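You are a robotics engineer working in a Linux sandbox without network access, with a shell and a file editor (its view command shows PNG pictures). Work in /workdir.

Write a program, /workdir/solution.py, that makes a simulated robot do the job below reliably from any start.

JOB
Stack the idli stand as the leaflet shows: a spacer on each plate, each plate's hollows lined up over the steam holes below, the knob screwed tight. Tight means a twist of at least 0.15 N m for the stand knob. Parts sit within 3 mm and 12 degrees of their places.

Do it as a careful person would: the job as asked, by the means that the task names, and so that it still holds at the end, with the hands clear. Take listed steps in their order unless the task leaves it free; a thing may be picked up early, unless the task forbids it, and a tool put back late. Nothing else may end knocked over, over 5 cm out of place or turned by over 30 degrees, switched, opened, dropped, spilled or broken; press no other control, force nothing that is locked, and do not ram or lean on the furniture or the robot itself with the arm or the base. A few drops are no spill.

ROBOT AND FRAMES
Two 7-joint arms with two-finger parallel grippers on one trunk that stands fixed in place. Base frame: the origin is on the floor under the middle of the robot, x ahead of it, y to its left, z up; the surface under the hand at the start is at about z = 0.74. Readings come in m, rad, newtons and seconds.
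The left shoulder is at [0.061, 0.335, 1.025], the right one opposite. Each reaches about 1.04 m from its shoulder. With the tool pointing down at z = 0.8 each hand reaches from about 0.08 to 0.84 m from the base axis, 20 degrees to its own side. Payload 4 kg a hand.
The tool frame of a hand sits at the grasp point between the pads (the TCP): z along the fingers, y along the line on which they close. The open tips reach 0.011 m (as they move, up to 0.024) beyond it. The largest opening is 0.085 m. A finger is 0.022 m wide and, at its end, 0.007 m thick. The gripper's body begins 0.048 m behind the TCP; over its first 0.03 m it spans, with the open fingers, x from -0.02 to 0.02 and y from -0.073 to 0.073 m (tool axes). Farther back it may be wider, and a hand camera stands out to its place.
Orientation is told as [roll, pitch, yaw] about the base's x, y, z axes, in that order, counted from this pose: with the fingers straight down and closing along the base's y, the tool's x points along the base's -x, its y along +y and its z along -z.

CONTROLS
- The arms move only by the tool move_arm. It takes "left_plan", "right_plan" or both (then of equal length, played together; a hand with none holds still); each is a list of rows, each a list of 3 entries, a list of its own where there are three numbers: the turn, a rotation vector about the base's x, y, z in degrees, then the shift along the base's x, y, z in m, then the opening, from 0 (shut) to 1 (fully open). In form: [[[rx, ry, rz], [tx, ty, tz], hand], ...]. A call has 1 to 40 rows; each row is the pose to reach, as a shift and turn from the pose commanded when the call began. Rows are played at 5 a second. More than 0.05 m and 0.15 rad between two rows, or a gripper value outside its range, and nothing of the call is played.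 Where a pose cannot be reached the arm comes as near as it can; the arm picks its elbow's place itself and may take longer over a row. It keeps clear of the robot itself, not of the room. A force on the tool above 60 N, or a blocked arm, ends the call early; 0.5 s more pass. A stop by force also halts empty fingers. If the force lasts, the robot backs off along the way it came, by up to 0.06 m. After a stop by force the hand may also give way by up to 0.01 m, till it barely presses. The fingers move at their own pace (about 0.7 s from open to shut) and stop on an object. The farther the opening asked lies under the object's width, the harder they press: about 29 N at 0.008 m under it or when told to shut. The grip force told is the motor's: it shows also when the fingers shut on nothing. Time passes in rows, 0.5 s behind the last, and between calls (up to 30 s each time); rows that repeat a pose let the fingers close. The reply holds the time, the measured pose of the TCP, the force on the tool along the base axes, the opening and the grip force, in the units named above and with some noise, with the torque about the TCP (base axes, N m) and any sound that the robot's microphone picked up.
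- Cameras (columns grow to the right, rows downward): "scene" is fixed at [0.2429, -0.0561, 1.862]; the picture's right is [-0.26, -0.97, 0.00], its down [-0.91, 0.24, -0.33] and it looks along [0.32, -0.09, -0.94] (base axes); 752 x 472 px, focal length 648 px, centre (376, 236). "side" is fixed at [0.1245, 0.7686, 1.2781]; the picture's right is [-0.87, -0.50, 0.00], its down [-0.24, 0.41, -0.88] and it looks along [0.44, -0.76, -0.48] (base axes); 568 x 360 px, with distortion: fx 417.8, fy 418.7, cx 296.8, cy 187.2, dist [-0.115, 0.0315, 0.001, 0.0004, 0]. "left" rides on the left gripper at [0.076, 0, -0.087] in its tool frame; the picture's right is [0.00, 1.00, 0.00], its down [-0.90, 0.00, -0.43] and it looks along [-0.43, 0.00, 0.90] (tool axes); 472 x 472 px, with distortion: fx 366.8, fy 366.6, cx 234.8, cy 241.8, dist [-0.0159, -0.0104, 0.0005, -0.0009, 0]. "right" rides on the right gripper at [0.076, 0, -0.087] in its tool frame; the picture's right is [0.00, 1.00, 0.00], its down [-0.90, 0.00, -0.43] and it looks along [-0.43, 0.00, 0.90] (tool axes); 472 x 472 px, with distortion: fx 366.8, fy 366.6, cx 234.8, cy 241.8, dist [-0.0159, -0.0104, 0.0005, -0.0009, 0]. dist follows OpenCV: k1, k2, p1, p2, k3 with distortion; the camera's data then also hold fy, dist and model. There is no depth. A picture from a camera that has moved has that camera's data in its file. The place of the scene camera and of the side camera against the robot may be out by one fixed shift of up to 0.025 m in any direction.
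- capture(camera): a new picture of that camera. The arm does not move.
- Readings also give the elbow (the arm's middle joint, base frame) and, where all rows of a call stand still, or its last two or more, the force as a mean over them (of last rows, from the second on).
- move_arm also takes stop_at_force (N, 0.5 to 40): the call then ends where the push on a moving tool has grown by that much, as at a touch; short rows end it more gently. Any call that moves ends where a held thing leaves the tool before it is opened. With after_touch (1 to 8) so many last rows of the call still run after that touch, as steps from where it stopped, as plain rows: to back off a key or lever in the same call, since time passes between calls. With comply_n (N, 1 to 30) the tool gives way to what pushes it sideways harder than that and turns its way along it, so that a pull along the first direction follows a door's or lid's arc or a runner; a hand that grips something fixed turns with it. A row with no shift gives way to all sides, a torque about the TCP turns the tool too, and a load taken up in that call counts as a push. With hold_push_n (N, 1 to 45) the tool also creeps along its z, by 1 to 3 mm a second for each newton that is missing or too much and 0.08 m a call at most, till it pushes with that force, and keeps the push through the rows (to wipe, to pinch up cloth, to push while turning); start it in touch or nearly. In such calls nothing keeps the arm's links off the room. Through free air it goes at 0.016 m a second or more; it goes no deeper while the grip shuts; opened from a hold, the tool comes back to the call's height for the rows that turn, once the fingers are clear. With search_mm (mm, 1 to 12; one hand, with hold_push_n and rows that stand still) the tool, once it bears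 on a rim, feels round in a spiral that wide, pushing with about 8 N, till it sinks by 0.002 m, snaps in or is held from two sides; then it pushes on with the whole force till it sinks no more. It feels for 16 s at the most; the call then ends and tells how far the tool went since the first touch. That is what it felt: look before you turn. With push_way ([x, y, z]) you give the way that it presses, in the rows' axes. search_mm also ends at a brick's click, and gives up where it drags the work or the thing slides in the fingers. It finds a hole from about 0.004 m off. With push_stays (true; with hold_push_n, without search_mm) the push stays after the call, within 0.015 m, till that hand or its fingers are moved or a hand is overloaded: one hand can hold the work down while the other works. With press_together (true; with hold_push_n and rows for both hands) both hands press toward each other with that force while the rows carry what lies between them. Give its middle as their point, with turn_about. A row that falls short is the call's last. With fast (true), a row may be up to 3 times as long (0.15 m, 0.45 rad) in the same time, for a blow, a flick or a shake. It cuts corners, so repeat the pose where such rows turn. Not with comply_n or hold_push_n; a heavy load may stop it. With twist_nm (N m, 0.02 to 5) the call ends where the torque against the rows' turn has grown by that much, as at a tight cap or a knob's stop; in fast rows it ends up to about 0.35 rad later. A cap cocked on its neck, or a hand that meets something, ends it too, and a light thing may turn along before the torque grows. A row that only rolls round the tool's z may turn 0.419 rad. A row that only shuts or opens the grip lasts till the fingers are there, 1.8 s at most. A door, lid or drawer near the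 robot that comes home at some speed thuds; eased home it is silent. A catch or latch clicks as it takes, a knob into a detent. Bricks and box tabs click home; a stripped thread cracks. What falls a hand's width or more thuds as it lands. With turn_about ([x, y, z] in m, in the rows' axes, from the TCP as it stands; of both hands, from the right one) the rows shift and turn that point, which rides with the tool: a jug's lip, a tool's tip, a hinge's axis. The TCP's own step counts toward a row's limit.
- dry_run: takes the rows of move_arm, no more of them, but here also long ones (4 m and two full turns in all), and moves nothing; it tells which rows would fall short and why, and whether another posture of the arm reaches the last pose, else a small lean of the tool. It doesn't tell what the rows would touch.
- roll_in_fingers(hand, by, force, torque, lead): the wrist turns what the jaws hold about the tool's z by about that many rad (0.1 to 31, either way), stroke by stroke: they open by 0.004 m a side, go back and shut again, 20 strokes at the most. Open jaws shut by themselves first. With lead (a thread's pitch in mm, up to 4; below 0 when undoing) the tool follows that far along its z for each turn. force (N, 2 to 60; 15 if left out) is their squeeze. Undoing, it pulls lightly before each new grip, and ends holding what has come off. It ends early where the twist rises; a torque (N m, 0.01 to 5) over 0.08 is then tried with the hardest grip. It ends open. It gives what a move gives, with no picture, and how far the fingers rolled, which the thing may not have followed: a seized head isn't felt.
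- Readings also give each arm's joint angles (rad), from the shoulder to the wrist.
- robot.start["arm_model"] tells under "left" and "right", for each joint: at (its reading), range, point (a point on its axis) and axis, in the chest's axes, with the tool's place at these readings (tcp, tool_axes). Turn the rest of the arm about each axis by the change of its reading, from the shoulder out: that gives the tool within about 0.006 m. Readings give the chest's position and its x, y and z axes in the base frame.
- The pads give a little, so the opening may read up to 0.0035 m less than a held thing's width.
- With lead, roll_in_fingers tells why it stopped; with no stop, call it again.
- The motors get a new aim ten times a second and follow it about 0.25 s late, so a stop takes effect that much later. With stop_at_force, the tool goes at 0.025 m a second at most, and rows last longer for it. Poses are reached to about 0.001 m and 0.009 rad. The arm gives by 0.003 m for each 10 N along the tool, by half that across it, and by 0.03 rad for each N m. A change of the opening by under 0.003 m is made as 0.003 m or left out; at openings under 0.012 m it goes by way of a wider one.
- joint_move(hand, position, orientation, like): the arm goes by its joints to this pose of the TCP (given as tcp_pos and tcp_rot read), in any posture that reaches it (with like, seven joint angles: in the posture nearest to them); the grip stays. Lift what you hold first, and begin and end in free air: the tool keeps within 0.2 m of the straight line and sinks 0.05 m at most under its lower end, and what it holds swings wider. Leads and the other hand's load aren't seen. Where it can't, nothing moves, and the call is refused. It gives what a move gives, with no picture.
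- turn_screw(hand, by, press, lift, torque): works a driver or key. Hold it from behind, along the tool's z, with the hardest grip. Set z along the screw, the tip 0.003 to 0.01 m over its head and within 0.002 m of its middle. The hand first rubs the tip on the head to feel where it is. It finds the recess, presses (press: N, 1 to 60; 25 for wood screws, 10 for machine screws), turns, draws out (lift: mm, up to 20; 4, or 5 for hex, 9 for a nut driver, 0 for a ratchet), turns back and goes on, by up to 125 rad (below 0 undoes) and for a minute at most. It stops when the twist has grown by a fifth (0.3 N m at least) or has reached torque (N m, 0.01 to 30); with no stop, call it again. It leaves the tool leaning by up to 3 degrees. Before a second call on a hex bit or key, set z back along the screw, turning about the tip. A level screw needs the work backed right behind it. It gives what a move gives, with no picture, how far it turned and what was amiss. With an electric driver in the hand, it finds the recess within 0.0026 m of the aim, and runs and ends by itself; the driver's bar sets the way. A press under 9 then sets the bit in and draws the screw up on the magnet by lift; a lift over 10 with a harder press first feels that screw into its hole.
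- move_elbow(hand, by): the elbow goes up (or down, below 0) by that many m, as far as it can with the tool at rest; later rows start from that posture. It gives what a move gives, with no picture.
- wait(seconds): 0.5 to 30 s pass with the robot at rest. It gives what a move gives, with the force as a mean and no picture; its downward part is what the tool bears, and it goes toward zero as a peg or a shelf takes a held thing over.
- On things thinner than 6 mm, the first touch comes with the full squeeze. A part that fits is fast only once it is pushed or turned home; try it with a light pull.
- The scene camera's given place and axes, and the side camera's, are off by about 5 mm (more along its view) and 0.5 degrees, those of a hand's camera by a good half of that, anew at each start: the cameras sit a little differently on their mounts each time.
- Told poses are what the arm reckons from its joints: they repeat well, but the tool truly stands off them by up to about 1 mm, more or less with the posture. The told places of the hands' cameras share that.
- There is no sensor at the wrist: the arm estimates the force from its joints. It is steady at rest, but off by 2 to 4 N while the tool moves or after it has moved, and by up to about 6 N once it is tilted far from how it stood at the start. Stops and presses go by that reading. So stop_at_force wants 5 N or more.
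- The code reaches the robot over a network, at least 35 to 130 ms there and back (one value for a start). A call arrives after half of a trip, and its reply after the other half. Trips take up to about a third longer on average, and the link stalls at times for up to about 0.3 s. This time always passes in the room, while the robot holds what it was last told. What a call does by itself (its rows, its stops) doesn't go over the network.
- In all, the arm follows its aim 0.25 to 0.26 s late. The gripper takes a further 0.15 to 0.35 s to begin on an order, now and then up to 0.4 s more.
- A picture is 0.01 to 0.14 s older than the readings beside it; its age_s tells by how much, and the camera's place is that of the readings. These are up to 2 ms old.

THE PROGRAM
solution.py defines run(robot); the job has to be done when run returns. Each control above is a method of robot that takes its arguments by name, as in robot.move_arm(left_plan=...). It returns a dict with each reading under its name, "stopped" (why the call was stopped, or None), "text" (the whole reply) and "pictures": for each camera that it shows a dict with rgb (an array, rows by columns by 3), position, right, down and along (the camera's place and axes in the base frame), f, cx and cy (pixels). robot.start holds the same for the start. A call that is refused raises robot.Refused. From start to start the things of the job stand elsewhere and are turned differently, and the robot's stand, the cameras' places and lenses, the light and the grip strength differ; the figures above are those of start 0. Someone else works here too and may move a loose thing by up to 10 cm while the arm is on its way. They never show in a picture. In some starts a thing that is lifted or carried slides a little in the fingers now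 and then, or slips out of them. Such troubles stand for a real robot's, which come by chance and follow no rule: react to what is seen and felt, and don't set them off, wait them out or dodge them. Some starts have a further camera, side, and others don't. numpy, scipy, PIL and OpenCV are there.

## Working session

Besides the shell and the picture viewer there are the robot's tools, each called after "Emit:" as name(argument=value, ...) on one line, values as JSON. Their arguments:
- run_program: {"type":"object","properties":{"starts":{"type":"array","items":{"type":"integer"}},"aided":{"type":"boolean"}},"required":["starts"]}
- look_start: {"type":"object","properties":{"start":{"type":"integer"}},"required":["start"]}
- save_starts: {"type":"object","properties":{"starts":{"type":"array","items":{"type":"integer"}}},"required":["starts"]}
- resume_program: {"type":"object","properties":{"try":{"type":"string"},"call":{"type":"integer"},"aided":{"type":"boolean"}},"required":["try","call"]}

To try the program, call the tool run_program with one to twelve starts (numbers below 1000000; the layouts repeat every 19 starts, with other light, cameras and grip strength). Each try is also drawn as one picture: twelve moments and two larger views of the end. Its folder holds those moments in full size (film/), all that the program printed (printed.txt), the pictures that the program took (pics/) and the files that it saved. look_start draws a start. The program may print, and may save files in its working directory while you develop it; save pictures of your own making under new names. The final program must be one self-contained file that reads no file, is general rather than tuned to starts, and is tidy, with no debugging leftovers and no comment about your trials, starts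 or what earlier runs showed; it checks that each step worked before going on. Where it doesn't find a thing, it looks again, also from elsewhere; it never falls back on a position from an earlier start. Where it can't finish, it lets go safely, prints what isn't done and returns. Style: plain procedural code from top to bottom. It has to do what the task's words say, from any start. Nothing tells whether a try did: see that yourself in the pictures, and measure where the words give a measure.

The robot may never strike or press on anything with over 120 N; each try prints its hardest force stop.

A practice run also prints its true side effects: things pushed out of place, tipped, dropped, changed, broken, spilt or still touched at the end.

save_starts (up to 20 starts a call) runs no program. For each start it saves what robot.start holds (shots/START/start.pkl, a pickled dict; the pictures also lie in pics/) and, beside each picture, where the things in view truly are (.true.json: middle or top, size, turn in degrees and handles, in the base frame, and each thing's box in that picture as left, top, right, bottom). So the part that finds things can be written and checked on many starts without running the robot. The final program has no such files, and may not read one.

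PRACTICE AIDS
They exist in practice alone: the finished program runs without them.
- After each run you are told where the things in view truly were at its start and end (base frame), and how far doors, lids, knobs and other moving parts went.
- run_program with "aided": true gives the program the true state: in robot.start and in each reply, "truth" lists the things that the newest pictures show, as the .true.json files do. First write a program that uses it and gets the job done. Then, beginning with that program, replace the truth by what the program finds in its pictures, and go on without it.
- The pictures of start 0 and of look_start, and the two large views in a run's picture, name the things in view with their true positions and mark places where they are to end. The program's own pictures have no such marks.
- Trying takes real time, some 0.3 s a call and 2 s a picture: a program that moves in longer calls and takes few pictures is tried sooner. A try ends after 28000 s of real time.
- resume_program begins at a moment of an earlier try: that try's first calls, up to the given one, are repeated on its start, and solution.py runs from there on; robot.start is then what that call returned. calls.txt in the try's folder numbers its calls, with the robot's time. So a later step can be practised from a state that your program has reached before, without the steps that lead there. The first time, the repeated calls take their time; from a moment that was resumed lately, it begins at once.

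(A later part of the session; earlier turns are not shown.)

```bash
cd /workdir && cat src/c_seeing.py
```

```text
# ---------------------------------------------------------------- seeing

def look(robot, hand):
    picture = note(robot.capture(camera=hand))["pictures"][hand]
    record(hand, picture)  # DEBUG
    return view_of(hand, picture)


def view_of(hand, picture):
    axes = Rotation.from_matrix(np.array([picture["right"], picture["down"], picture["along"]]).T).as_matrix()
    return {"hand": hand, "rgb": cv2.GaussianBlur(picture["rgb"].astype(np.float32), (0, 0), 0.6),
            "position": np.array(picture["position"]), "axes": axes, "dist": picture.get("dist", np.zeros(5)),
            "focal": np.array([picture["f"], picture.get("fy", picture["f"])]),
            "centre": np.array([picture["cx"], picture["cy"]])}


def project(view, points, seat=None):
    """The pixels at which points of the base frame show."""
    seat = mount[view["hand"]] if seat is None else seat
    local = ((points - view["position"]) @ view["axes"] - seat[:3]) @ Rotation.from_rotvec(seat[3:]).as_matrix()
    x, y = np.moveaxis(np.clip(local[..., :2] / np.maximum(local[..., 2:], 1e-3), -1, 1), -1, 0)
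    k1, k2, p1, p2, k3 = view["dist"]
    rr = x * x + y * y
    radial = 1 + rr * (k1 + rr * (k2 + rr * k3))
    bent = [x * radial + 2 * p1 * x * y + p2 * (rr + 2 * x * x), y * radial + 2 * p2 * x * y + p1 * (rr + 2 * y * y)]
    return np.stack(bent, -1) * view["focal"] + view["centre"]


def level_points(spots, height):
    """Points at a height over the table, for spots written as x + iy."""
    return np.stack([spots.real, spots.imag, np.full(spots.shape, world["table"] + height)], -1)


def colours(view, spots, height):
    """The picture's colours at a table of spots; black outside the picture."""
    pixels = project(view, level_points(spots, height)).astype(np.float32)
    return cv2.remap(view["rgb"], pixels, None, cv2.INTER_LINEAR)


def square(middle, reach, step):
    line = np.arange(-round(reach / step), round(reach / step) + 1) * step
    return middle + line[None] + 1j * line[:, None]


def below(view):
    """The spot of the table about which the camera sees most."""
    ahead = view["axes"] @ [0, -0.3, 1]
    return complex(*(view["position"] + ahead * (view["position"][2] - world["table"]) / -ahead[2])[:2])


def slant(view, spots):
    """How obliquely the camera sees these spots: the tangent of the angle from the vertical."""
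    return np.abs(spots - complex(*view["position"][:2])) / (view["position"][2] - world["table"])


def chroma(rgb):
    return (rgb + 2) / (rgb + 2).sum(-1, keepdims=True) - 1 / 3


def tint(rgb):
    """About 1 where the colour is the table's, lit or shaded, and about 0 where it is grey."""
    return chroma(rgb) @ world["colour"] / (world["colour"] @ world["colour"])


def disc(radius):
    return (np.abs(square(0, np.ceil(radius), 1)) <= radius).astype(np.uint8)


def peaks(score, least, apart):
    """Indices of the local maxima, best first."""
    rows, columns = np.nonzero((score == ndimage.maximum_filter(score, apart)) & (score > least))
    order = np.argsort(-score[rows, columns])[:12]
    return list(zip(rows[order], columns[order]))


def hole_shade(green, step):
    """How much darker each spot is than what lies a steam hole's width around it."""
    around = cv2.morphologyEx(green, cv2.MORPH_CLOSE, disc(0.0062 / step))
    return (around - green) / (around + 15)


def fit_holes(view, at, yaw, height):
    """Match a plate's steam holes near a guess.  Returns the plate as seen, or None."""
    spots = square(at, 0.092, 0.0005)
    shade = hole_shade(colours(view, spots, height)[..., 1], 0.0005)
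    guesses = at + STEAM_HOLES * np.exp(1j * np.radians(yaw))
    found = {}
    for index, guess in enumerate(guesses):
        row, column = np.unravel_index(np.abs(spots - guess).argmin(), spots.shape)
        window = np.s_[row - 16:row + 17, column - 16:column + 17]
        depth = np.median(shade[window][13:20, 13:20])
        labels = ndimage.label(shade[window] > 0.55 * depth)[0]
        inside = labels == labels[16, 16]
        if depth < 0.2 or not labels[16, 16]:
            continue
        weights = np.clip(shade[window] / depth / 0.6 - 0.4, 0, 1) * ndimage.binary_dilation(inside, iterations=2)
        middle = np.average(spots[window], weights=weights)
        widths = 4 * np.sqrt(np.linalg.eigvalsh(np.cov(spots[window][inside].real, spots[window][inside].imag, bias=True)) + 1e-12)
        if widths[0] > 0.0058 and widths[1] < 0.0095:
            found[index] = middle
    while len(found) >= 5:
        model, seen = STEAM_HOLES[list(found)], np.array(list(found.values()))
        factor, middle = np.polyfit(model, seen, 1)
        misses = np.abs(middle + factor * model - seen)
        if misses.max() < 0.0007:
            range_ = view["position"][2] - world["table"] - height
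            return {"kind": "plate", "at": np.mean(seen - model * factor / abs(factor)), "yaw": np.angle(factor, deg=True),
                    "rise": range_ * (1 - 1 / abs(factor)), "holes": model, "pixels": project(view, level_points(seen, height))}
        del found[list(found)[misses.argmax()]]
    return None


def find_plates(view, height, near=None, reach=0.4):
    """The plates whose decks lie at that height, found by their pattern of steam holes."""
    step, border = 0.002, 40
    spots = square(below(view) if near is None else near, reach + border * step, step)
    shade = np.minimum(hole_shade(colours(view, spots, height)[..., 1], step), 0.4)
    shade = np.maximum(1.6 * (cv2.GaussianBlur(shade, (0, 0), 1) - cv2.GaussianBlur(shade, (0, 0), 2.5)), 0)
    size = len(spots) - 2 * border
    yaws = np.arange(0, 90, 2.5)
    scores = np.zeros((len(yaws), size, size), np.float32)
    for score, yaw in zip(scores, yaws):
        for hole in STEAM_HOLES * np.exp(1j * np.radians(yaw)) / step + border * (1 + 1j):
            row, column = round(hole.imag), round(hole.real)
            score += shade[row:row + size, column:column + size]
    scores -= np.median(scores, 0)
    plates = []
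    for row, column in peaks(scores.max(0), 1.0, 41):
        plate = fit_holes(view, spots[row + border, column + border], yaws[scores[:, row, column].argmax()], height)
        plate = plate and fit_holes(view, plate["at"], plate["yaw"], height)
        if plate and abs(plate["rise"]) < 0.009 and all(abs(plate["at"] - other["at"]) > 0.1 for other in plates):
            plates.append(plate)
    return plates


def standing_out(rgb, kind):
    """Grows from the table's look toward the thing's: steel is lighter, the knob is greyer."""
    return 1 - np.clip(tint(rgb), 0, 1) if kind == "knob" else np.log(rgb[..., 1] + 30)


def fit_rim(view, at, kind):
    """Fit a circle to a round thing's outline.  Returns its middle, or None."""
    height, radius = OUTLINE[kind]
    rays = np.exp(2j * np.pi * np.arange(72) / 72)
    terms = np.c_[rays.real, rays.imag, np.ones(len(rays))]
    for reach in (0.0035, 0.0025, 0.0025):
        radii = radius + np.linspace(-reach, reach, 41)
        values = standing_out(colours(view, at + rays[:, None] * radii, height), kind)
        falls = np.maximum(-ndimage.gaussian_filter1d(values, 2, order=1, mode="nearest"), 0) ** 4 + 1e-14
        edges = (falls * radii).sum(1) / falls.sum(1)
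        fit = least_squares(lambda x: terms @ x - edges, [0, 0, radius], loss="cauchy", f_scale=0.0003)
        at += complex(*fit.x[:2])
    sharp = values[:, :12].max(1) - values[:, -6:].mean(1) > 0.15
    debug("rim", kind, np.round([at.real, at.imag, fit.x[2], np.mean(sharp), np.median(np.abs(fit.fun))], 4)) if VERBOSE else 0  # DEBUG
    whole = np.mean(sharp & (np.abs(fit.fun) < 0.001)) > 0.7
    return at if whole and abs(fit.x[2] - radius) < 0.0012 + 0.015 * radius else None


def find_round(view, kind, near=None, reach=0.4):
    """The spacers, knobs or bare bases that stand on the table."""
    height, radius = OUTLINE[kind]
    step = 0.002 if kind == "base" else 0.001
    spots = square(below(view) if near is None else near, reach + radius + 0.012, step)
    rgb = colours(view, spots, height)

    def band(values, inner, outer):
        kernel = disc(outer / step).astype(np.float32)
        kernel *= np.abs(square(0, len(kernel) // 2, 1)) >= inner / step
        return cv2.filter2D(values.astype(np.float32), -1, kernel / kernel.sum())

    inside = (0.005 if kind == "spacer" else 0, radius - 0.0005)
    outside = (radius + 0.002, radius + 0.006)
    values, table = standing_out(rgb, kind), np.clip(tint(rgb) / 0.7, 0, 1)
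    contrast = band(values, *inside) - band(values, *outside)
    if kind == "spacer":
        contrast = np.minimum(contrast, band(values, *inside) - band(values, 0, 0.003))
    score = contrast + band(table, *outside) - band(table, *inside)
    score *= (contrast > 0.12) & (band(table, *outside) > 0.7) & (band(rgb[..., 0] > 0, *outside) > 0.99)
    score *= slant(view, spots) < (1.9 if kind == "spacer" else 1.2)
    middles = [fit_rim(view, spots[peak], kind) for peak in peaks(score, 0.6, round(2 * radius / step))]
    return [{"kind": kind, "at": at, "yaw": 0.0} for at in middles if at is not None]


def calibrate(hand, sightings):
    """Find how the camera sits on the hand from (view, plate) pairs of one plate.
    Returns the table's height as this hand measures it."""
    first = sightings[0][1]

    def misses(x):
        rows = [x[:6] / [0.004, 0.004, 0.004, 0.008, 0.008, 0.008] * 0.3]
        for view, plate in sightings:
            quarters = np.round((plate["yaw"] - first["yaw"]) / 90)
            holes = complex(*x[6:8]) + plate["holes"] * np.exp(1j * (x[8] + quarters * np.pi / 2))
            rows.append((project(view, level_points(holes, DECK + x[9]), x[:6]) - plate["pixels"]).ravel())
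        return np.concatenate(rows)

    guess = np.r_[mount[hand], first["at"].real, first["at"].imag, np.radians(first["yaw"]), 0]
    fit = least_squares(misses, guess, loss="soft_l1", f_scale=0.5, x_scale="jac")
    debug("calibrated", hand, fit.x[:3] * 1000, np.degrees(fit.x[3:6]), fit.x[6:], np.percentile(np.abs(fit.fun), [50, 90]))  # DEBUG
    expect(np.percentile(np.abs(fit.fun), 90) < 1.0, "the views of a plate disagree")
    mount[hand] = fit.x[:6]
    return world["table"] + fit.x[9]
```

```bash
cd /workdir && cat src/d_steps.py
```

```text
# ---------------------------------------------------------------- finding the things

def find(view, kind, near=None, reach=0.4):
    return find_plates(view, DECK, near, reach) if kind == "plate" else find_round(view, kind, near, reach)


def find_stand(view, near=None, reach=0.4):
    """Sightings of the stand: its uppermost plate, or its foot while it is bare."""
    if world["stacked"]:
        return find_plates(view, top_deck(world["stacked"]), near, reach)
    return find_round(view, "base", near, reach)


def nearest(sightings, spot, within):
    sightings = [sighting for sighting in sightings if abs(sighting["at"] - spot) < within]
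    return min(sightings, key=lambda sighting: abs(sighting["at"] - spot), default=None)


def scan(robot, x):
    """Pictures of the whole table from high up, along a line that far ahead."""
    views = []
    for hand in SIDE:
        poses = [[x, SIDE[hand] * y, world["table"] + 0.36 - 0.3 * max(x - 0.52, 0), SIDE[hand] * 270, lean]
                 for y, lean in ((0.42, -15), (0.36, 0), (0.2, 0), (0.04, 0))]
        travel(robot, hand, poses[0])
        for pose in poses:
            move(robot, hand, pose)
            views.append(look(robot, hand))
        move(robot, hand, poses[1])
    return views


def merged(sightings, apart):
    """From (view, sighting) pairs, the best sighting of each thing.  What was seen most often comes first."""
    kept = []
    for view, sighting in sorted(sightings, key=lambda pair: slant(pair[0], pair[1]["at"]) - len(pair[1].get("holes", ())) / 6):
        if not nearest(kept, sighting["at"], apart):
            kept.append(sighting)
    return sorted(kept, key=lambda thing: -sum(abs(other["at"] - thing["at"]) < apart for _, other in sightings))


def map_table(views):
    """Note the bare parts of the table, its ends and the leaflet's foot."""
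    spots = np.arange(0.15, 1.1, 0.005)[None] + 1j * np.arange(-1, 1, 0.005)[:, None]
    bare = np.any([(tint(colours(view, spots, 0)) > 0.6) & (slant(view, spots) < 1.3) for view in views], 0)
    bare = ndimage.binary_opening(bare, iterations=2)
    across = spots.imag[bare.sum(1) > 20, 0]
    far_side = np.where(bare, spots.real, 0).max(1)[np.abs(spots.imag[:, 0]) < 0.3]
    top = np.zeros(bare.shape, np.uint8)
    cv2.fillConvexPoly(top, cv2.convexHull(cv2.findNonZero(bare.astype(np.uint8))), 1)
    world.update(ends=(across.min(), across.max()), leaflet=ndimage.median_filter(far_side, 9).min())
    edge_gap = ndimage.distance_transform_edt(top & (spots.real < world["leaflet"])) * 0.005
    world.update({"room": spots[edge_gap > 0.04], "edge gap": edge_gap[edge_gap > 0.04]})


def take_stock(views):
    """Note where the stand and the loose parts are.  Returns what is missing, plates first.
    A thing that could twice not be used where it lies counts as missing."""
    if world["lost at"] and ORDER[world["stacked"]:][:1] == ["plate"]:
        landed = [plate for view in views for plate in find_plates(view, top_deck(world["stacked"] + 1), world["stand"], 0.03)]
        world["stacked"] += bool(nearest(landed, world["stand"], 0.015))
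    wanted = ORDER[world["stacked"]:]
    sightings = {kind: [(view, sighting) for view in views for sighting in find(view, kind)] for kind in KINDS}
    plates = merged(sightings["plate"], 0.1)[:wanted.count("plate")]
    stands = [stand for stand in merged([(view, sighting) for view in views for sighting in find_stand(view)], 0.1)
              if not nearest(plates, stand["at"], 0.1)]
    if stands:
        if world["stacked"] and abs(stands[0]["at"] - world["stand"]) > 0.02:
            world["wanted yaws"] += quarter_off(stands[0]["yaw"] - world["top yaw"])
        world.update({"stand": stands[0]["at"], "top yaw": stands[0]["yaw"]})
    things = list(plates)
    for kind in ("spacer", "knob"):
        things += [thing for thing in merged(sightings[kind], 0.014)
                   if not nearest(plates + stands[:1], thing["at"], 0.07)][:wanted.count(kind)]
    world["things"] = [thing for thing in things if sum(abs(spot - thing["at"]) < 0.015 for spot in world["tried"]) < 2]
    kinds = [thing["kind"] for thing in world["things"]]
    debug("stock", world["stacked"], stands and np.round(stands[0]["at"], 4), [(t["kind"], np.round(t["at"], 3)) for t in things])  # DEBUG
    return [kind for kind in KINDS if kinds.count(kind) < wanted.count(kind)] + ["stand"] * (not stands)


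def survey(robot):
    """Look over the table, from further lines too while something is missing."""
    views = []
    for x in (0.52, 0.42, 0.6):
        views += scan(robot, x)
        if "colour" not in world:
            world["colour"] = np.median(np.concatenate([chroma(view["rgb"][:280:4, ::4]) for view in views]), (0, 1))
        missing = take_stock(views)
        if not missing:
            break
    map_table(views)
    debug("table", world["ends"], world["leaflet"], missing)  # DEBUG
    expect("stand" in world, "the stand is not to be seen")
    return views, missing


def calibrate_cameras(robot):
    """Look at a plate from several sides with each hand, to learn how its camera sits and the table's height."""
    plates = [thing for thing in world["things"] if thing["kind"] == "plate"]
    expect(plates, "no plate is to be seen")
    heights = []
    for hand in SIDE:
        spot = nearest(plates, 0.5 + SIDE[hand] * 0.27j, 1)["at"]
        sightings = []
        for leans, distance, turn in (((-15,), 0.33, 0), ((25, 15), 0.25, 0), ((0, -15), 0.3, 1), ((25, 15, 0), 0.25, 0)):
            poses = sight_poses(hand, spot, DECK, (distance,), leans)
            sameness = np.cos(np.radians(poses[:, 3] - aim[hand]["pose"][3])).clip(-0.3, 1)
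            travel_to_best(robot, hand, poses, 2 * turn * sameness - poses[:, 4] / 150)
            view = look(robot, hand)
            plate = nearest(find(view, "plate", spot, 0.04), spot, 0.03)
            expect(plate, "a plate is no longer where it was")
            sightings.append((view, plate))
        heights.append(calibrate(hand, sightings))
        rest(robot, hand)
    world.update(table=np.mean(heights), calibrated=True)


def see_stand(view, within=0.015):
    """The stand near where it was last known to be, or None."""
    return nearest(find_stand(view, world["stand"], within + 0.015), world["stand"], within)


def measure_stand(robot, hand, yaw):
    """Look at the stand from near by, with the hand turned about as it will be when it works there."""
    for leans in ((0, 10, 20), (-10, 0)):
        poses = sight_poses(hand, world["stand"], stack_height(), (0.26, 0.3, 0.34), leans)
        travel_to_best(robot, hand, poses, np.abs(poses[:, 3] - yaw) / 100)
        stand = see_stand(look(robot, hand))
        if stand:
            world.update({"stand": stand["at"], "top yaw": stand["yaw"]})
            debug("stand", np.round(stand["at"], 4), round(stand["yaw"], 1), len(stand.get("holes", [])), true_error("base", stand["at"]))  # DEBUG
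            return
    raise Setback("the stand is no longer where it was")


# ---------------------------------------------------------------- handling a part

def holds(hand, kind):
    return abs(reading[hand + "_width"] - GRIP_WIDTH[kind]) < 0.004


def pick_up(robot, hand, thing, pick):
    """Take hold of the thing.  Returns how far its axis lies ahead of the fingertips."""
    kind = thing["kind"]
    world["tried"].append(thing["at"])
    travel(robot, hand, shifted(pick, dz=0.1), width=GRIP_WIDTH[kind] + PLAY)
    seen = []
    for heights in ((0.1, 0.14), (0.04, 0.1, 0.14)):
        for dz in heights:
            go(robot, hand, shifted(pick, dz=dz))
            sighting = nearest(find(look(robot, hand), kind, thing["at"], 0.02), thing["at"], 0.008)
            debug("see", kind, sighting and (true_error(kind, sighting["at"]), round(sighting["yaw"], 1)))  # DEBUG
            if sighting:
                break
        expect(sighting, f"a {kind} is no longer where it was")
        seen.append(sighting["at"])
        thing.update(at=np.mean(seen), yaw=sighting["yaw"])
        pick[:2] = thing["at"].real, thing["at"].imag
    go(robot, hand, shifted(pick, dz=0.025))
    move(robot, hand, pick, pace=0.004, stop_at_force=7)
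    expect(measured_pose(hand)[2] < pick[2] + 0.002, f"something is in the way beside the {kind}")
    set_fingers(robot, hand, GRIP_WIDTH[kind] - SQUEEZE)
    expect(holds(hand, kind), f"the fingers missed the {kind}")
    world["held"] = (hand, thing, pick)
    ahead = ((thing["at"] - complex(*measured_pose(hand)[:2])) / heading(pick[3])).real
    look(robot, hand) if SPY else 0  # DEBUG
    debug("picked", kind, round(ahead, 4), reading[hand + "_width"], reading[hand + "_grip_force"], in_hand(hand, kind))  # DEBUG
    return ahead


def carry_low(robot, hand, thing, goal):
    """Carry the held thing toward the goal as far as it can go close over the table."""
    kind, start = thing["kind"], aim[hand]["pose"]
    poses = np.linspace(start, goal, 40)
    covered = np.abs(spot_of(poses) - spot_of(start))
    legs = []
    for foot in (0.012, 0.03, 0.045):
        poses[:, 2] = world["table"] + foot + HEIGHT[kind] - GRIP_DEPTH[kind]
        gaps = clearance(poses, GRIP_WIDTH[kind], thing)
        for spot, radius, height in posts(thing, world["stacked"]):
            if height > foot - 0.008:
                gaps = np.minimum(gaps, np.abs(spot_of(poses) - spot) - radius - RADIUS[kind])
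        last = np.cumprod(gaps >= np.clip(gaps[0] + 0.1 * covered, 0, 0.018)).sum() - 1
        if last >= 0 and start[2] < world["table"] + 0.07:
            legs.append((covered[last] - 4 * foot, poses[[0, last]]))
    if legs:
        debug("low leg", [np.round(leg[0], 3) for leg in legs], np.round(max(legs, key=lambda leg: leg[0])[1][1] - goal, 3))  # DEBUG
        go(robot, hand, *max(legs, key=lambda leg: leg[0])[1], pace=0.025)


def let_go(robot, hand, kind):
    """Open the fingers and draw them back along their length."""
    set_fingers(robot, hand, GRIP_WIDTH[kind] + PLAY)
    world["held"] = None
    pose = measured_pose(hand)
    back = pose - np.r_[0.05 * frame_of(pose)[1][:, 2], 0, 0]
    if pose[2] < world["table"] + COLLAR:
        back = shifted(pose, dz=0.05)
    move(robot, hand, shifted(pose, dz=0.003), back, aloft(back), pace=0.025)


def put_down(robot, hand, thing, pose):
    """Stand the held thing on the table."""
    carry_low(robot, hand, thing, pose)
    if not np.allclose(np.delete(aim[hand]["pose"] - pose, 2), 0):
        move(robot, hand, aloft(aim[hand]["pose"]), pace=0.025)
        move(robot, hand, aloft(pose), shifted(pose, dz=0.025))
    move(robot, hand, shifted(pose, dz=-0.009), pace=0.003, stop_at_force=6)
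    thing["at"] = spot_of(pose)
    let_go(robot, hand, thing["kind"])


def free_spot(thing, elbow_room=0.09):
    """A bare spot near the thing where it would be easy to take."""
    spots, radius = world["room"], RADIUS[thing["kind"]]
    gaps = np.min([np.abs(spots - spot) - size - radius for spot, size, _ in posts(thing, 1)], 0)
    dislike = np.abs(spots - thing["at"]) + 2 * np.abs(spots.real - 0.5) + np.maximum(np.abs(spots.imag) - 0.3, 0)
    dislike += 5 * np.maximum(elbow_room - radius - gaps, 0) + 50 * np.maximum(0.015 - np.minimum(gaps, world["edge gap"] - radius), 0)
    return spots[dislike.argmin()]


def set_aside(robot, thing):
    """Move the thing to where it is easy to take.  Returns whether a hand could get at it."""
    plan = plan_carry([thing], free_spot(thing), 0)
    if plan:
        hand, _, pick, place = plan
        pick_up(robot, hand, thing, pick)
        put_down(robot, hand, thing, place)
        rest(robot, hand)
    return bool(plan)


def rim_gap(thing):
    """How far the thing is from the rim of the plates on the stand."""
    return abs(thing["at"] - world["stand"]) - RADIUS["plate"] - RADIUS[thing["kind"]]


def make_room(robot):
    """Move those small parts away that the plates would cover or shut in."""
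    for thing in world["things"]:
        if thing["kind"] != "plate" and rim_gap(thing) < 0.09:
            if rim_gap(thing) < 0.02 or not any(ways_to_pick(hand, [thing], LEANS, len(ORDER), 0.009) for hand in SIDE):
                if not set_aside(robot, thing) and rim_gap(thing) < 0.008:
                    move_stand_from(robot, thing)


def thread_on(robot, hand, kind, over):
    """Feel for the rod with the part's bore, starting from a pose 4 mm over the rod's tip.
    Returns the pose from which the part sank clearly deeper than where it met the tip."""
    rings = [radius * heading(turn + 60 * k) for radius, turn in ((0.0026, 0), (0.0045, 30), (0.0052, 0)) for k in range(6)]
    depths = [0.0]
    for peck in [0j, rings[0], 0j] + rings[1:]:
        start = shifted(over, peck * heading(over[3]))
        if len(depths) > 1:
            go(robot, hand, start, pace=0.01)
        move(robot, hand, shifted(start, dz=-0.017), pace=0.0012, stop_at_force=11)
        depth = over[2] - 0.004 - measured_pose(hand)[2]
        debug("peck", np.round(peck * 1000, 1), round(depth * 1000, 1), in_hand(hand, kind) if peck == 0 else "")  # DEBUG
        expect(kind != "knob" or depth < 0.011, "the knob met no rod")
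        if depth - min(depths[-3:]) > (0.0029 if kind == "knob" else 0.008):
            return start
        depths.append(depth)
        go(robot, hand, start, pace=0.004)
    raise Setback(f"the {kind} did not go onto the rod")


def seat(robot, hand, kind, place):
    """Guide the threaded part down the rod until it rests on the stack."""
    move(robot, hand, shifted(place, dz=0.007), pace=0.005, stop_at_force=12)
    touched = not move(robot, hand, shifted(place, dz=-0.008), pace=0.0015, stop_at_force=7)
    debug("seat", touched, (measured_pose(hand) - place)[:3] * 1000)  # DEBUG
    expect(touched and -0.005 < measured_pose(hand)[2] - place[2] < 0.009, f"the {kind} did not come to rest at its height")


def quarter_off(angle):
    """The angle's distance from the nearest multiple of 90 degrees, with its sign."""
    return (angle + 45) % 90 - 45


def foot_on_rod(kind, stacked):
    """Height of a part's lowest point when it sits on that many others."""
    return (ROD_TOP - KNOB_LEAD_IN if kind == "knob" else COLLAR + LEVEL * stacked) - BELLY[kind]


def grip_on_rod(robot, kind, level, by=0j, turn=0.0):
    """Shut the fingers on the rod itself, or where a part of that level sits on it, in a way that
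    lets them shift and turn it.  Returns the hand and whether the thing is there."""
    width, foot = GRIP_WIDTH[kind] + PLAY, 0 if kind == "rod" else foot_on_rod(kind, level)
    options = []
    for hand in SIDE:
        poses = np.concatenate([grip_poses(kind, world["stand"], foot, yaws_of(hand), lean) for lean in LEANS])
        gaps = np.minimum(clearance(poses, width, None, level), clearance(shifted(poses, turn=turn), width, None, level))
        costs = route_costs(hand, poses, shifted(poses, by, turn=turn)) + np.where(gaps > 0.005, poses[:, 4] / 100, np.inf)
        options.append((costs.min(), hand, poses[costs.argmin()]))
    cost, hand, pose = min(options, key=lambda option: option[0])
    expect(np.isfinite(cost), "the rod is out of reach")
    measure_stand(robot, hand, pose[3])
    pose[:2] = world["stand"].real, world["stand"].imag
    travel(robot, hand, aloft(pose), width=width)
    move(robot, hand, pose, pace=0.005, stop_at_force=7)
    set_fingers(robot, hand, GRIP_WIDTH[kind] - SQUEEZE)
    return hand, holds(hand, kind)


def move_stand_from(robot, thing):
    """Carry the stand, just off the table, a little away from a part that it shuts in."""
    expect(rim_gap(thing) < 0.05, f"a {thing['kind']} is out of reach")
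    spots = world["room"]
    gaps = np.min([np.abs(spots - other["at"]) - RADIUS[other["kind"]] for other in world["things"] if other is not thing]
                  + [world["edge gap"]], 0) - RADIUS["plate"]
    gain = np.abs(spots - thing["at"]) - 5 * np.maximum(0.015 - gaps, 0)
    by = spots[np.where(np.abs(spots - world["stand"]) < 0.04, gain, -np.inf).argmax()] - world["stand"]
    hand, gripped = grip_on_rod(robot, "rod", world["stacked"], by)
    expect(gripped, "the fingers missed the rod")
    pose = aim[hand]["pose"]
    move(robot, hand, shifted(pose, dz=0.006), shifted(pose, by, 0.006), pace=0.004, stop_at_force=15)
    move(robot, hand, shifted(aim[hand]["pose"], dz=-0.012), pace=0.002, stop_at_force=9)
    let_go(robot, hand, "rod")
    raise Setback(f"the stand had to make way for a {thing['kind']}")


def stack_yaw(robot, hand):
    """How the uppermost plate is turned, as either hand sees it, or None."""
    stand = see_stand(look(robot, hand)) or see_stand(look(robot, OTHER[hand]))
    return stand and stand["yaw"]


def line_up_plate(robot):
    """Turn the uppermost plate until its hollows lie over the steam holes below."""
    level = (world["stacked"] - 1) // 2 * 2
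    for good_enough in (4 if level == world["stacked"] - 1 else 7, 4, 7):
        turn = quarter_off(world["wanted yaws"][level] - world["top yaw"])
        debug("yaw off", round(turn, 1))  # DEBUG
        if abs(turn) < good_enough:
            return
        hand, gripped = grip_on_rod(robot, "plate", level, turn=turn)
        expect(gripped, "the fingers missed the plate on the rod")
        # The plate may have turned a little as the fingers shut.
        turn += quarter_off(world["top yaw"] - (stack_yaw(robot, hand) or world["top yaw"]))
        pose = aim[hand]["pose"]
        go(robot, hand, shifted(pose, dz=0.003), shifted(pose, dz=0.003, turn=turn), shifted(pose, turn=turn), swing=0.06)
        let_go(robot, hand, "plate")
        measure_stand(robot, hand, pose[3])
        rest(robot, hand)
    raise Setback("the plate does not stay lined up")


def add_part(robot, kind):
    """Put the next part on the rod."""
    if world["stacked"] > 2:
        line_up_plate(robot)
    if kind == "plate":
        make_room(robot)
    things = [thing for thing in world["things"] if thing["kind"] == kind]
    expect(things, f"no {kind} is to be seen")
    foot = foot_on_rod(kind, world["stacked"])
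    keyed = kind == "plate" and world["stacked"] > 0
    request = things, world["stand"], foot, LEANS[:3] if kind == "knob" else LEANS, world["top yaw"] + 45 if keyed else None
    plan = plan_carry(*request)
    if not plan:
        things.sort(key=rim_gap, reverse=True)
        if not any(set_aside(robot, thing) for thing in things):
            move_stand_from(robot, things[0])
        plan = plan_carry(*request)
    expect(plan, f"no {kind} can be brought to the rod")
    hand, thing, pick, place = plan

    measure_stand(robot, hand, place[3])
    watched = see_stand(look(robot, OTHER[hand]))
    ahead = pick_up(robot, hand, thing, pick)
    if keyed:
        world["wanted yaws"][world["stacked"]] = world["top yaw"] + 45
        place[3] += quarter_off(world["top yaw"] + 45 - thing["yaw"] - place[3] + pick[3])
    place = shifted(place, world["stand"] - ahead * heading(place[3]) - complex(*place[:2]))
    over = shifted(place, dz=ROD_TOP + 0.004 - foot - BELLY[kind])
    carry_low(robot, hand, thing, over)
    stand = see_stand(look(robot, OTHER[hand]), 0.11)
    debug("watch", watched and stand and np.round((stand["at"] - watched["at"]) * 1000, 1), bool(watched))  # DEBUG
    expect(not (watched and stand) or abs(stand["at"] - watched["at"]) < 0.005, "the stand is no longer where it was")
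    drop_test(robot, hand, kind, over, place)  # DEBUG
    go(robot, hand, aloft(aim[hand]["pose"]), aloft(over), over)
    expect(holds(hand, kind), f"the {kind} is no longer in the fingers")
    place[:2] = thread_on(robot, hand, kind, over)[:2]
    if kind != "knob":
        seat(robot, hand, kind, place)
    let_go(robot, hand, kind)
    world["things"] = [other for other in world["things"] if other is not thing]
    world.update(stacked=world["stacked"] + 1, tried=[])
    if kind == "plate":
        measure_stand(robot, hand, place[3])
    rest(robot, hand)


# ---------------------------------------------------------------- the knob

def plan_strokes():
    """How best to turn the knob: the hand, its pose at a stroke's beginning, and the stroke in degrees."""
    best, best_cost = None, np.inf
    for hand, stroke in itertools.product(SIDE, (270, 180, 120, 90, 60)):
        poses = np.concatenate([grip_poses("knob", world["stand"], ROD_TOP - KNOB_LEAD_IN, yaws_of(hand), lean) for lean in (0, 10, -10, -20, -30)])
        costs = route_costs(hand, poses, shifted(poses, turn=-stroke)) + 150 / stroke + np.abs(poses[:, 4]) / 20
        if costs.min() < best_cost:
            best, best_cost = (hand, poses[costs.argmin()], stroke), costs.min()
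    debug("strokes", best, best_cost)  # DEBUG
    expect(best, "the knob is out of reach")
    return best


def grip_knob(robot, hand, start):
    """Take the knob at the height to which it has been turned down.  Returns the hand's pose."""
    pose = shifted(start, dz=-min(world["turned"], RUN_DOWN + 240) / 360 * THREAD_PITCH)
    go(robot, hand, pose)
    set_fingers(robot, hand, GRIP_WIDTH["knob"] - SQUEEZE)
    if not holds(hand, "knob"):
        world.update({"stacked": len(ORDER) - 1, "turned": 0, "lost at": world["stand"]})
        raise Setback("the knob is not on the rod")
    return pose


def idle_twist(robot, hand, start, stroke):
    """What the arm reads as twist when it makes the stroke with nothing in its fingers."""
    twists = []
    for turn in np.linspace(0, stroke, 15)[1:]:
        go(robot, hand, shifted(start, turn=-turn))
        twists.append(reading[hand + "_torque"][2])
    debug("idle", np.round(twists, 2), np.mean(twists))  # DEBUG
    return np.mean(twists)


def pressed_stroke(robot, hand, pose, stroke, idle):
    """Turn the knob in small steps while pressing it down, so that the table holds the stand.  The stroke
    ends early when the stand turns along or the fingers slide down.  Returns whether the knob is tight."""
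    first_yaw, twists = stack_yaw(robot, hand), world["twists"]
    pressed = shifted(pose, dz=-0.003)
    while reading[hand + "_ft_force"][2] < 15 and pressed[2] > pose[2] - 0.016:
        pressed = shifted(pressed, dz=-0.002)
        go(robot, hand, pressed, pressing=True)
    for turn in range(15, stroke + 1, 15):
        go(robot, hand, shifted(pressed, turn=-turn), pressing=True)
        world["turned"] += 15
        twists.append(reading[hand + "_torque"][2] - idle)
        yaw = stack_yaw(robot, hand) if np.mean(twists[-2:]) > 0.05 else None
        dragged = None not in (first_yaw, yaw) and (first_yaw - yaw + 10) % 90 - 10 > 5
        debug("step", world["turned"], reading[hand + "_ft_force"], round(twists[-1], 2), round(measured_pose(hand)[2], 4), yaw and first_yaw and round((first_yaw - yaw + 10) % 90 - 10, 1))  # DEBUG
        tight = np.mean(twists[-7:]) > 0.27 or dragged and np.mean(twists[-3:]) > 0.19
        if tight or dragged or turn > 30 and reading[hand + "_ft_force"][2] < 9:
            break
    go(robot, hand, shifted(pose, turn=-turn), pace=0.003, pressing=True)
    return tight


def tighten_knob(robot):
    """Run the knob down the thread in strokes, then tighten it."""
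    hand, start, stroke = plan_strokes()
    measure_stand(robot, hand, start[3])
    start[:2] = world["stand"].real, world["stand"].imag
    travel(robot, hand, shifted(start, dz=0.035), width=GRIP_WIDTH["knob"] + PLAY)
    idle = idle_twist(robot, hand, shifted(start, dz=0.035), stroke)
    go(robot, hand, shifted(start, dz=0.035))
    go(robot, hand, start, pace=0.008)
    world["twists"] = [0.0] * 7
    while world["turned"] < RUN_DOWN + 1500:
        pose = grip_knob(robot, hand, start)
        if world["turned"] < RUN_DOWN:
            turn = min(stroke, RUN_DOWN - world["turned"])
            go(robot, hand, shifted(pose, dz=-0.004), shifted(pose, dz=-0.004, turn=-turn), pressing=True)
            world["turned"] += turn
            debug("free", world["turned"], reading[hand + "_ft_force"], round(reading[hand + "_torque"][2] - idle, 2))  # DEBUG
            go(robot, hand, shifted(pose, turn=-turn), pressing=True)
        elif pressed_stroke(robot, hand, pose, stroke, idle):
            let_go(robot, hand, "knob")
            knob_state(robot, hand)  # DEBUG
            rest(robot, hand)
            return
        start[:2] = measured_pose(hand)[:2] if world["turned"] > RUN_DOWN else start[:2]
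        set_fingers(robot, hand, GRIP_WIDTH["knob"] + PLAY)
        knob_state(robot, hand) if world["turned"] >= RUN_DOWN else 0  # DEBUG
    raise Setback("the knob does not get tight")
```

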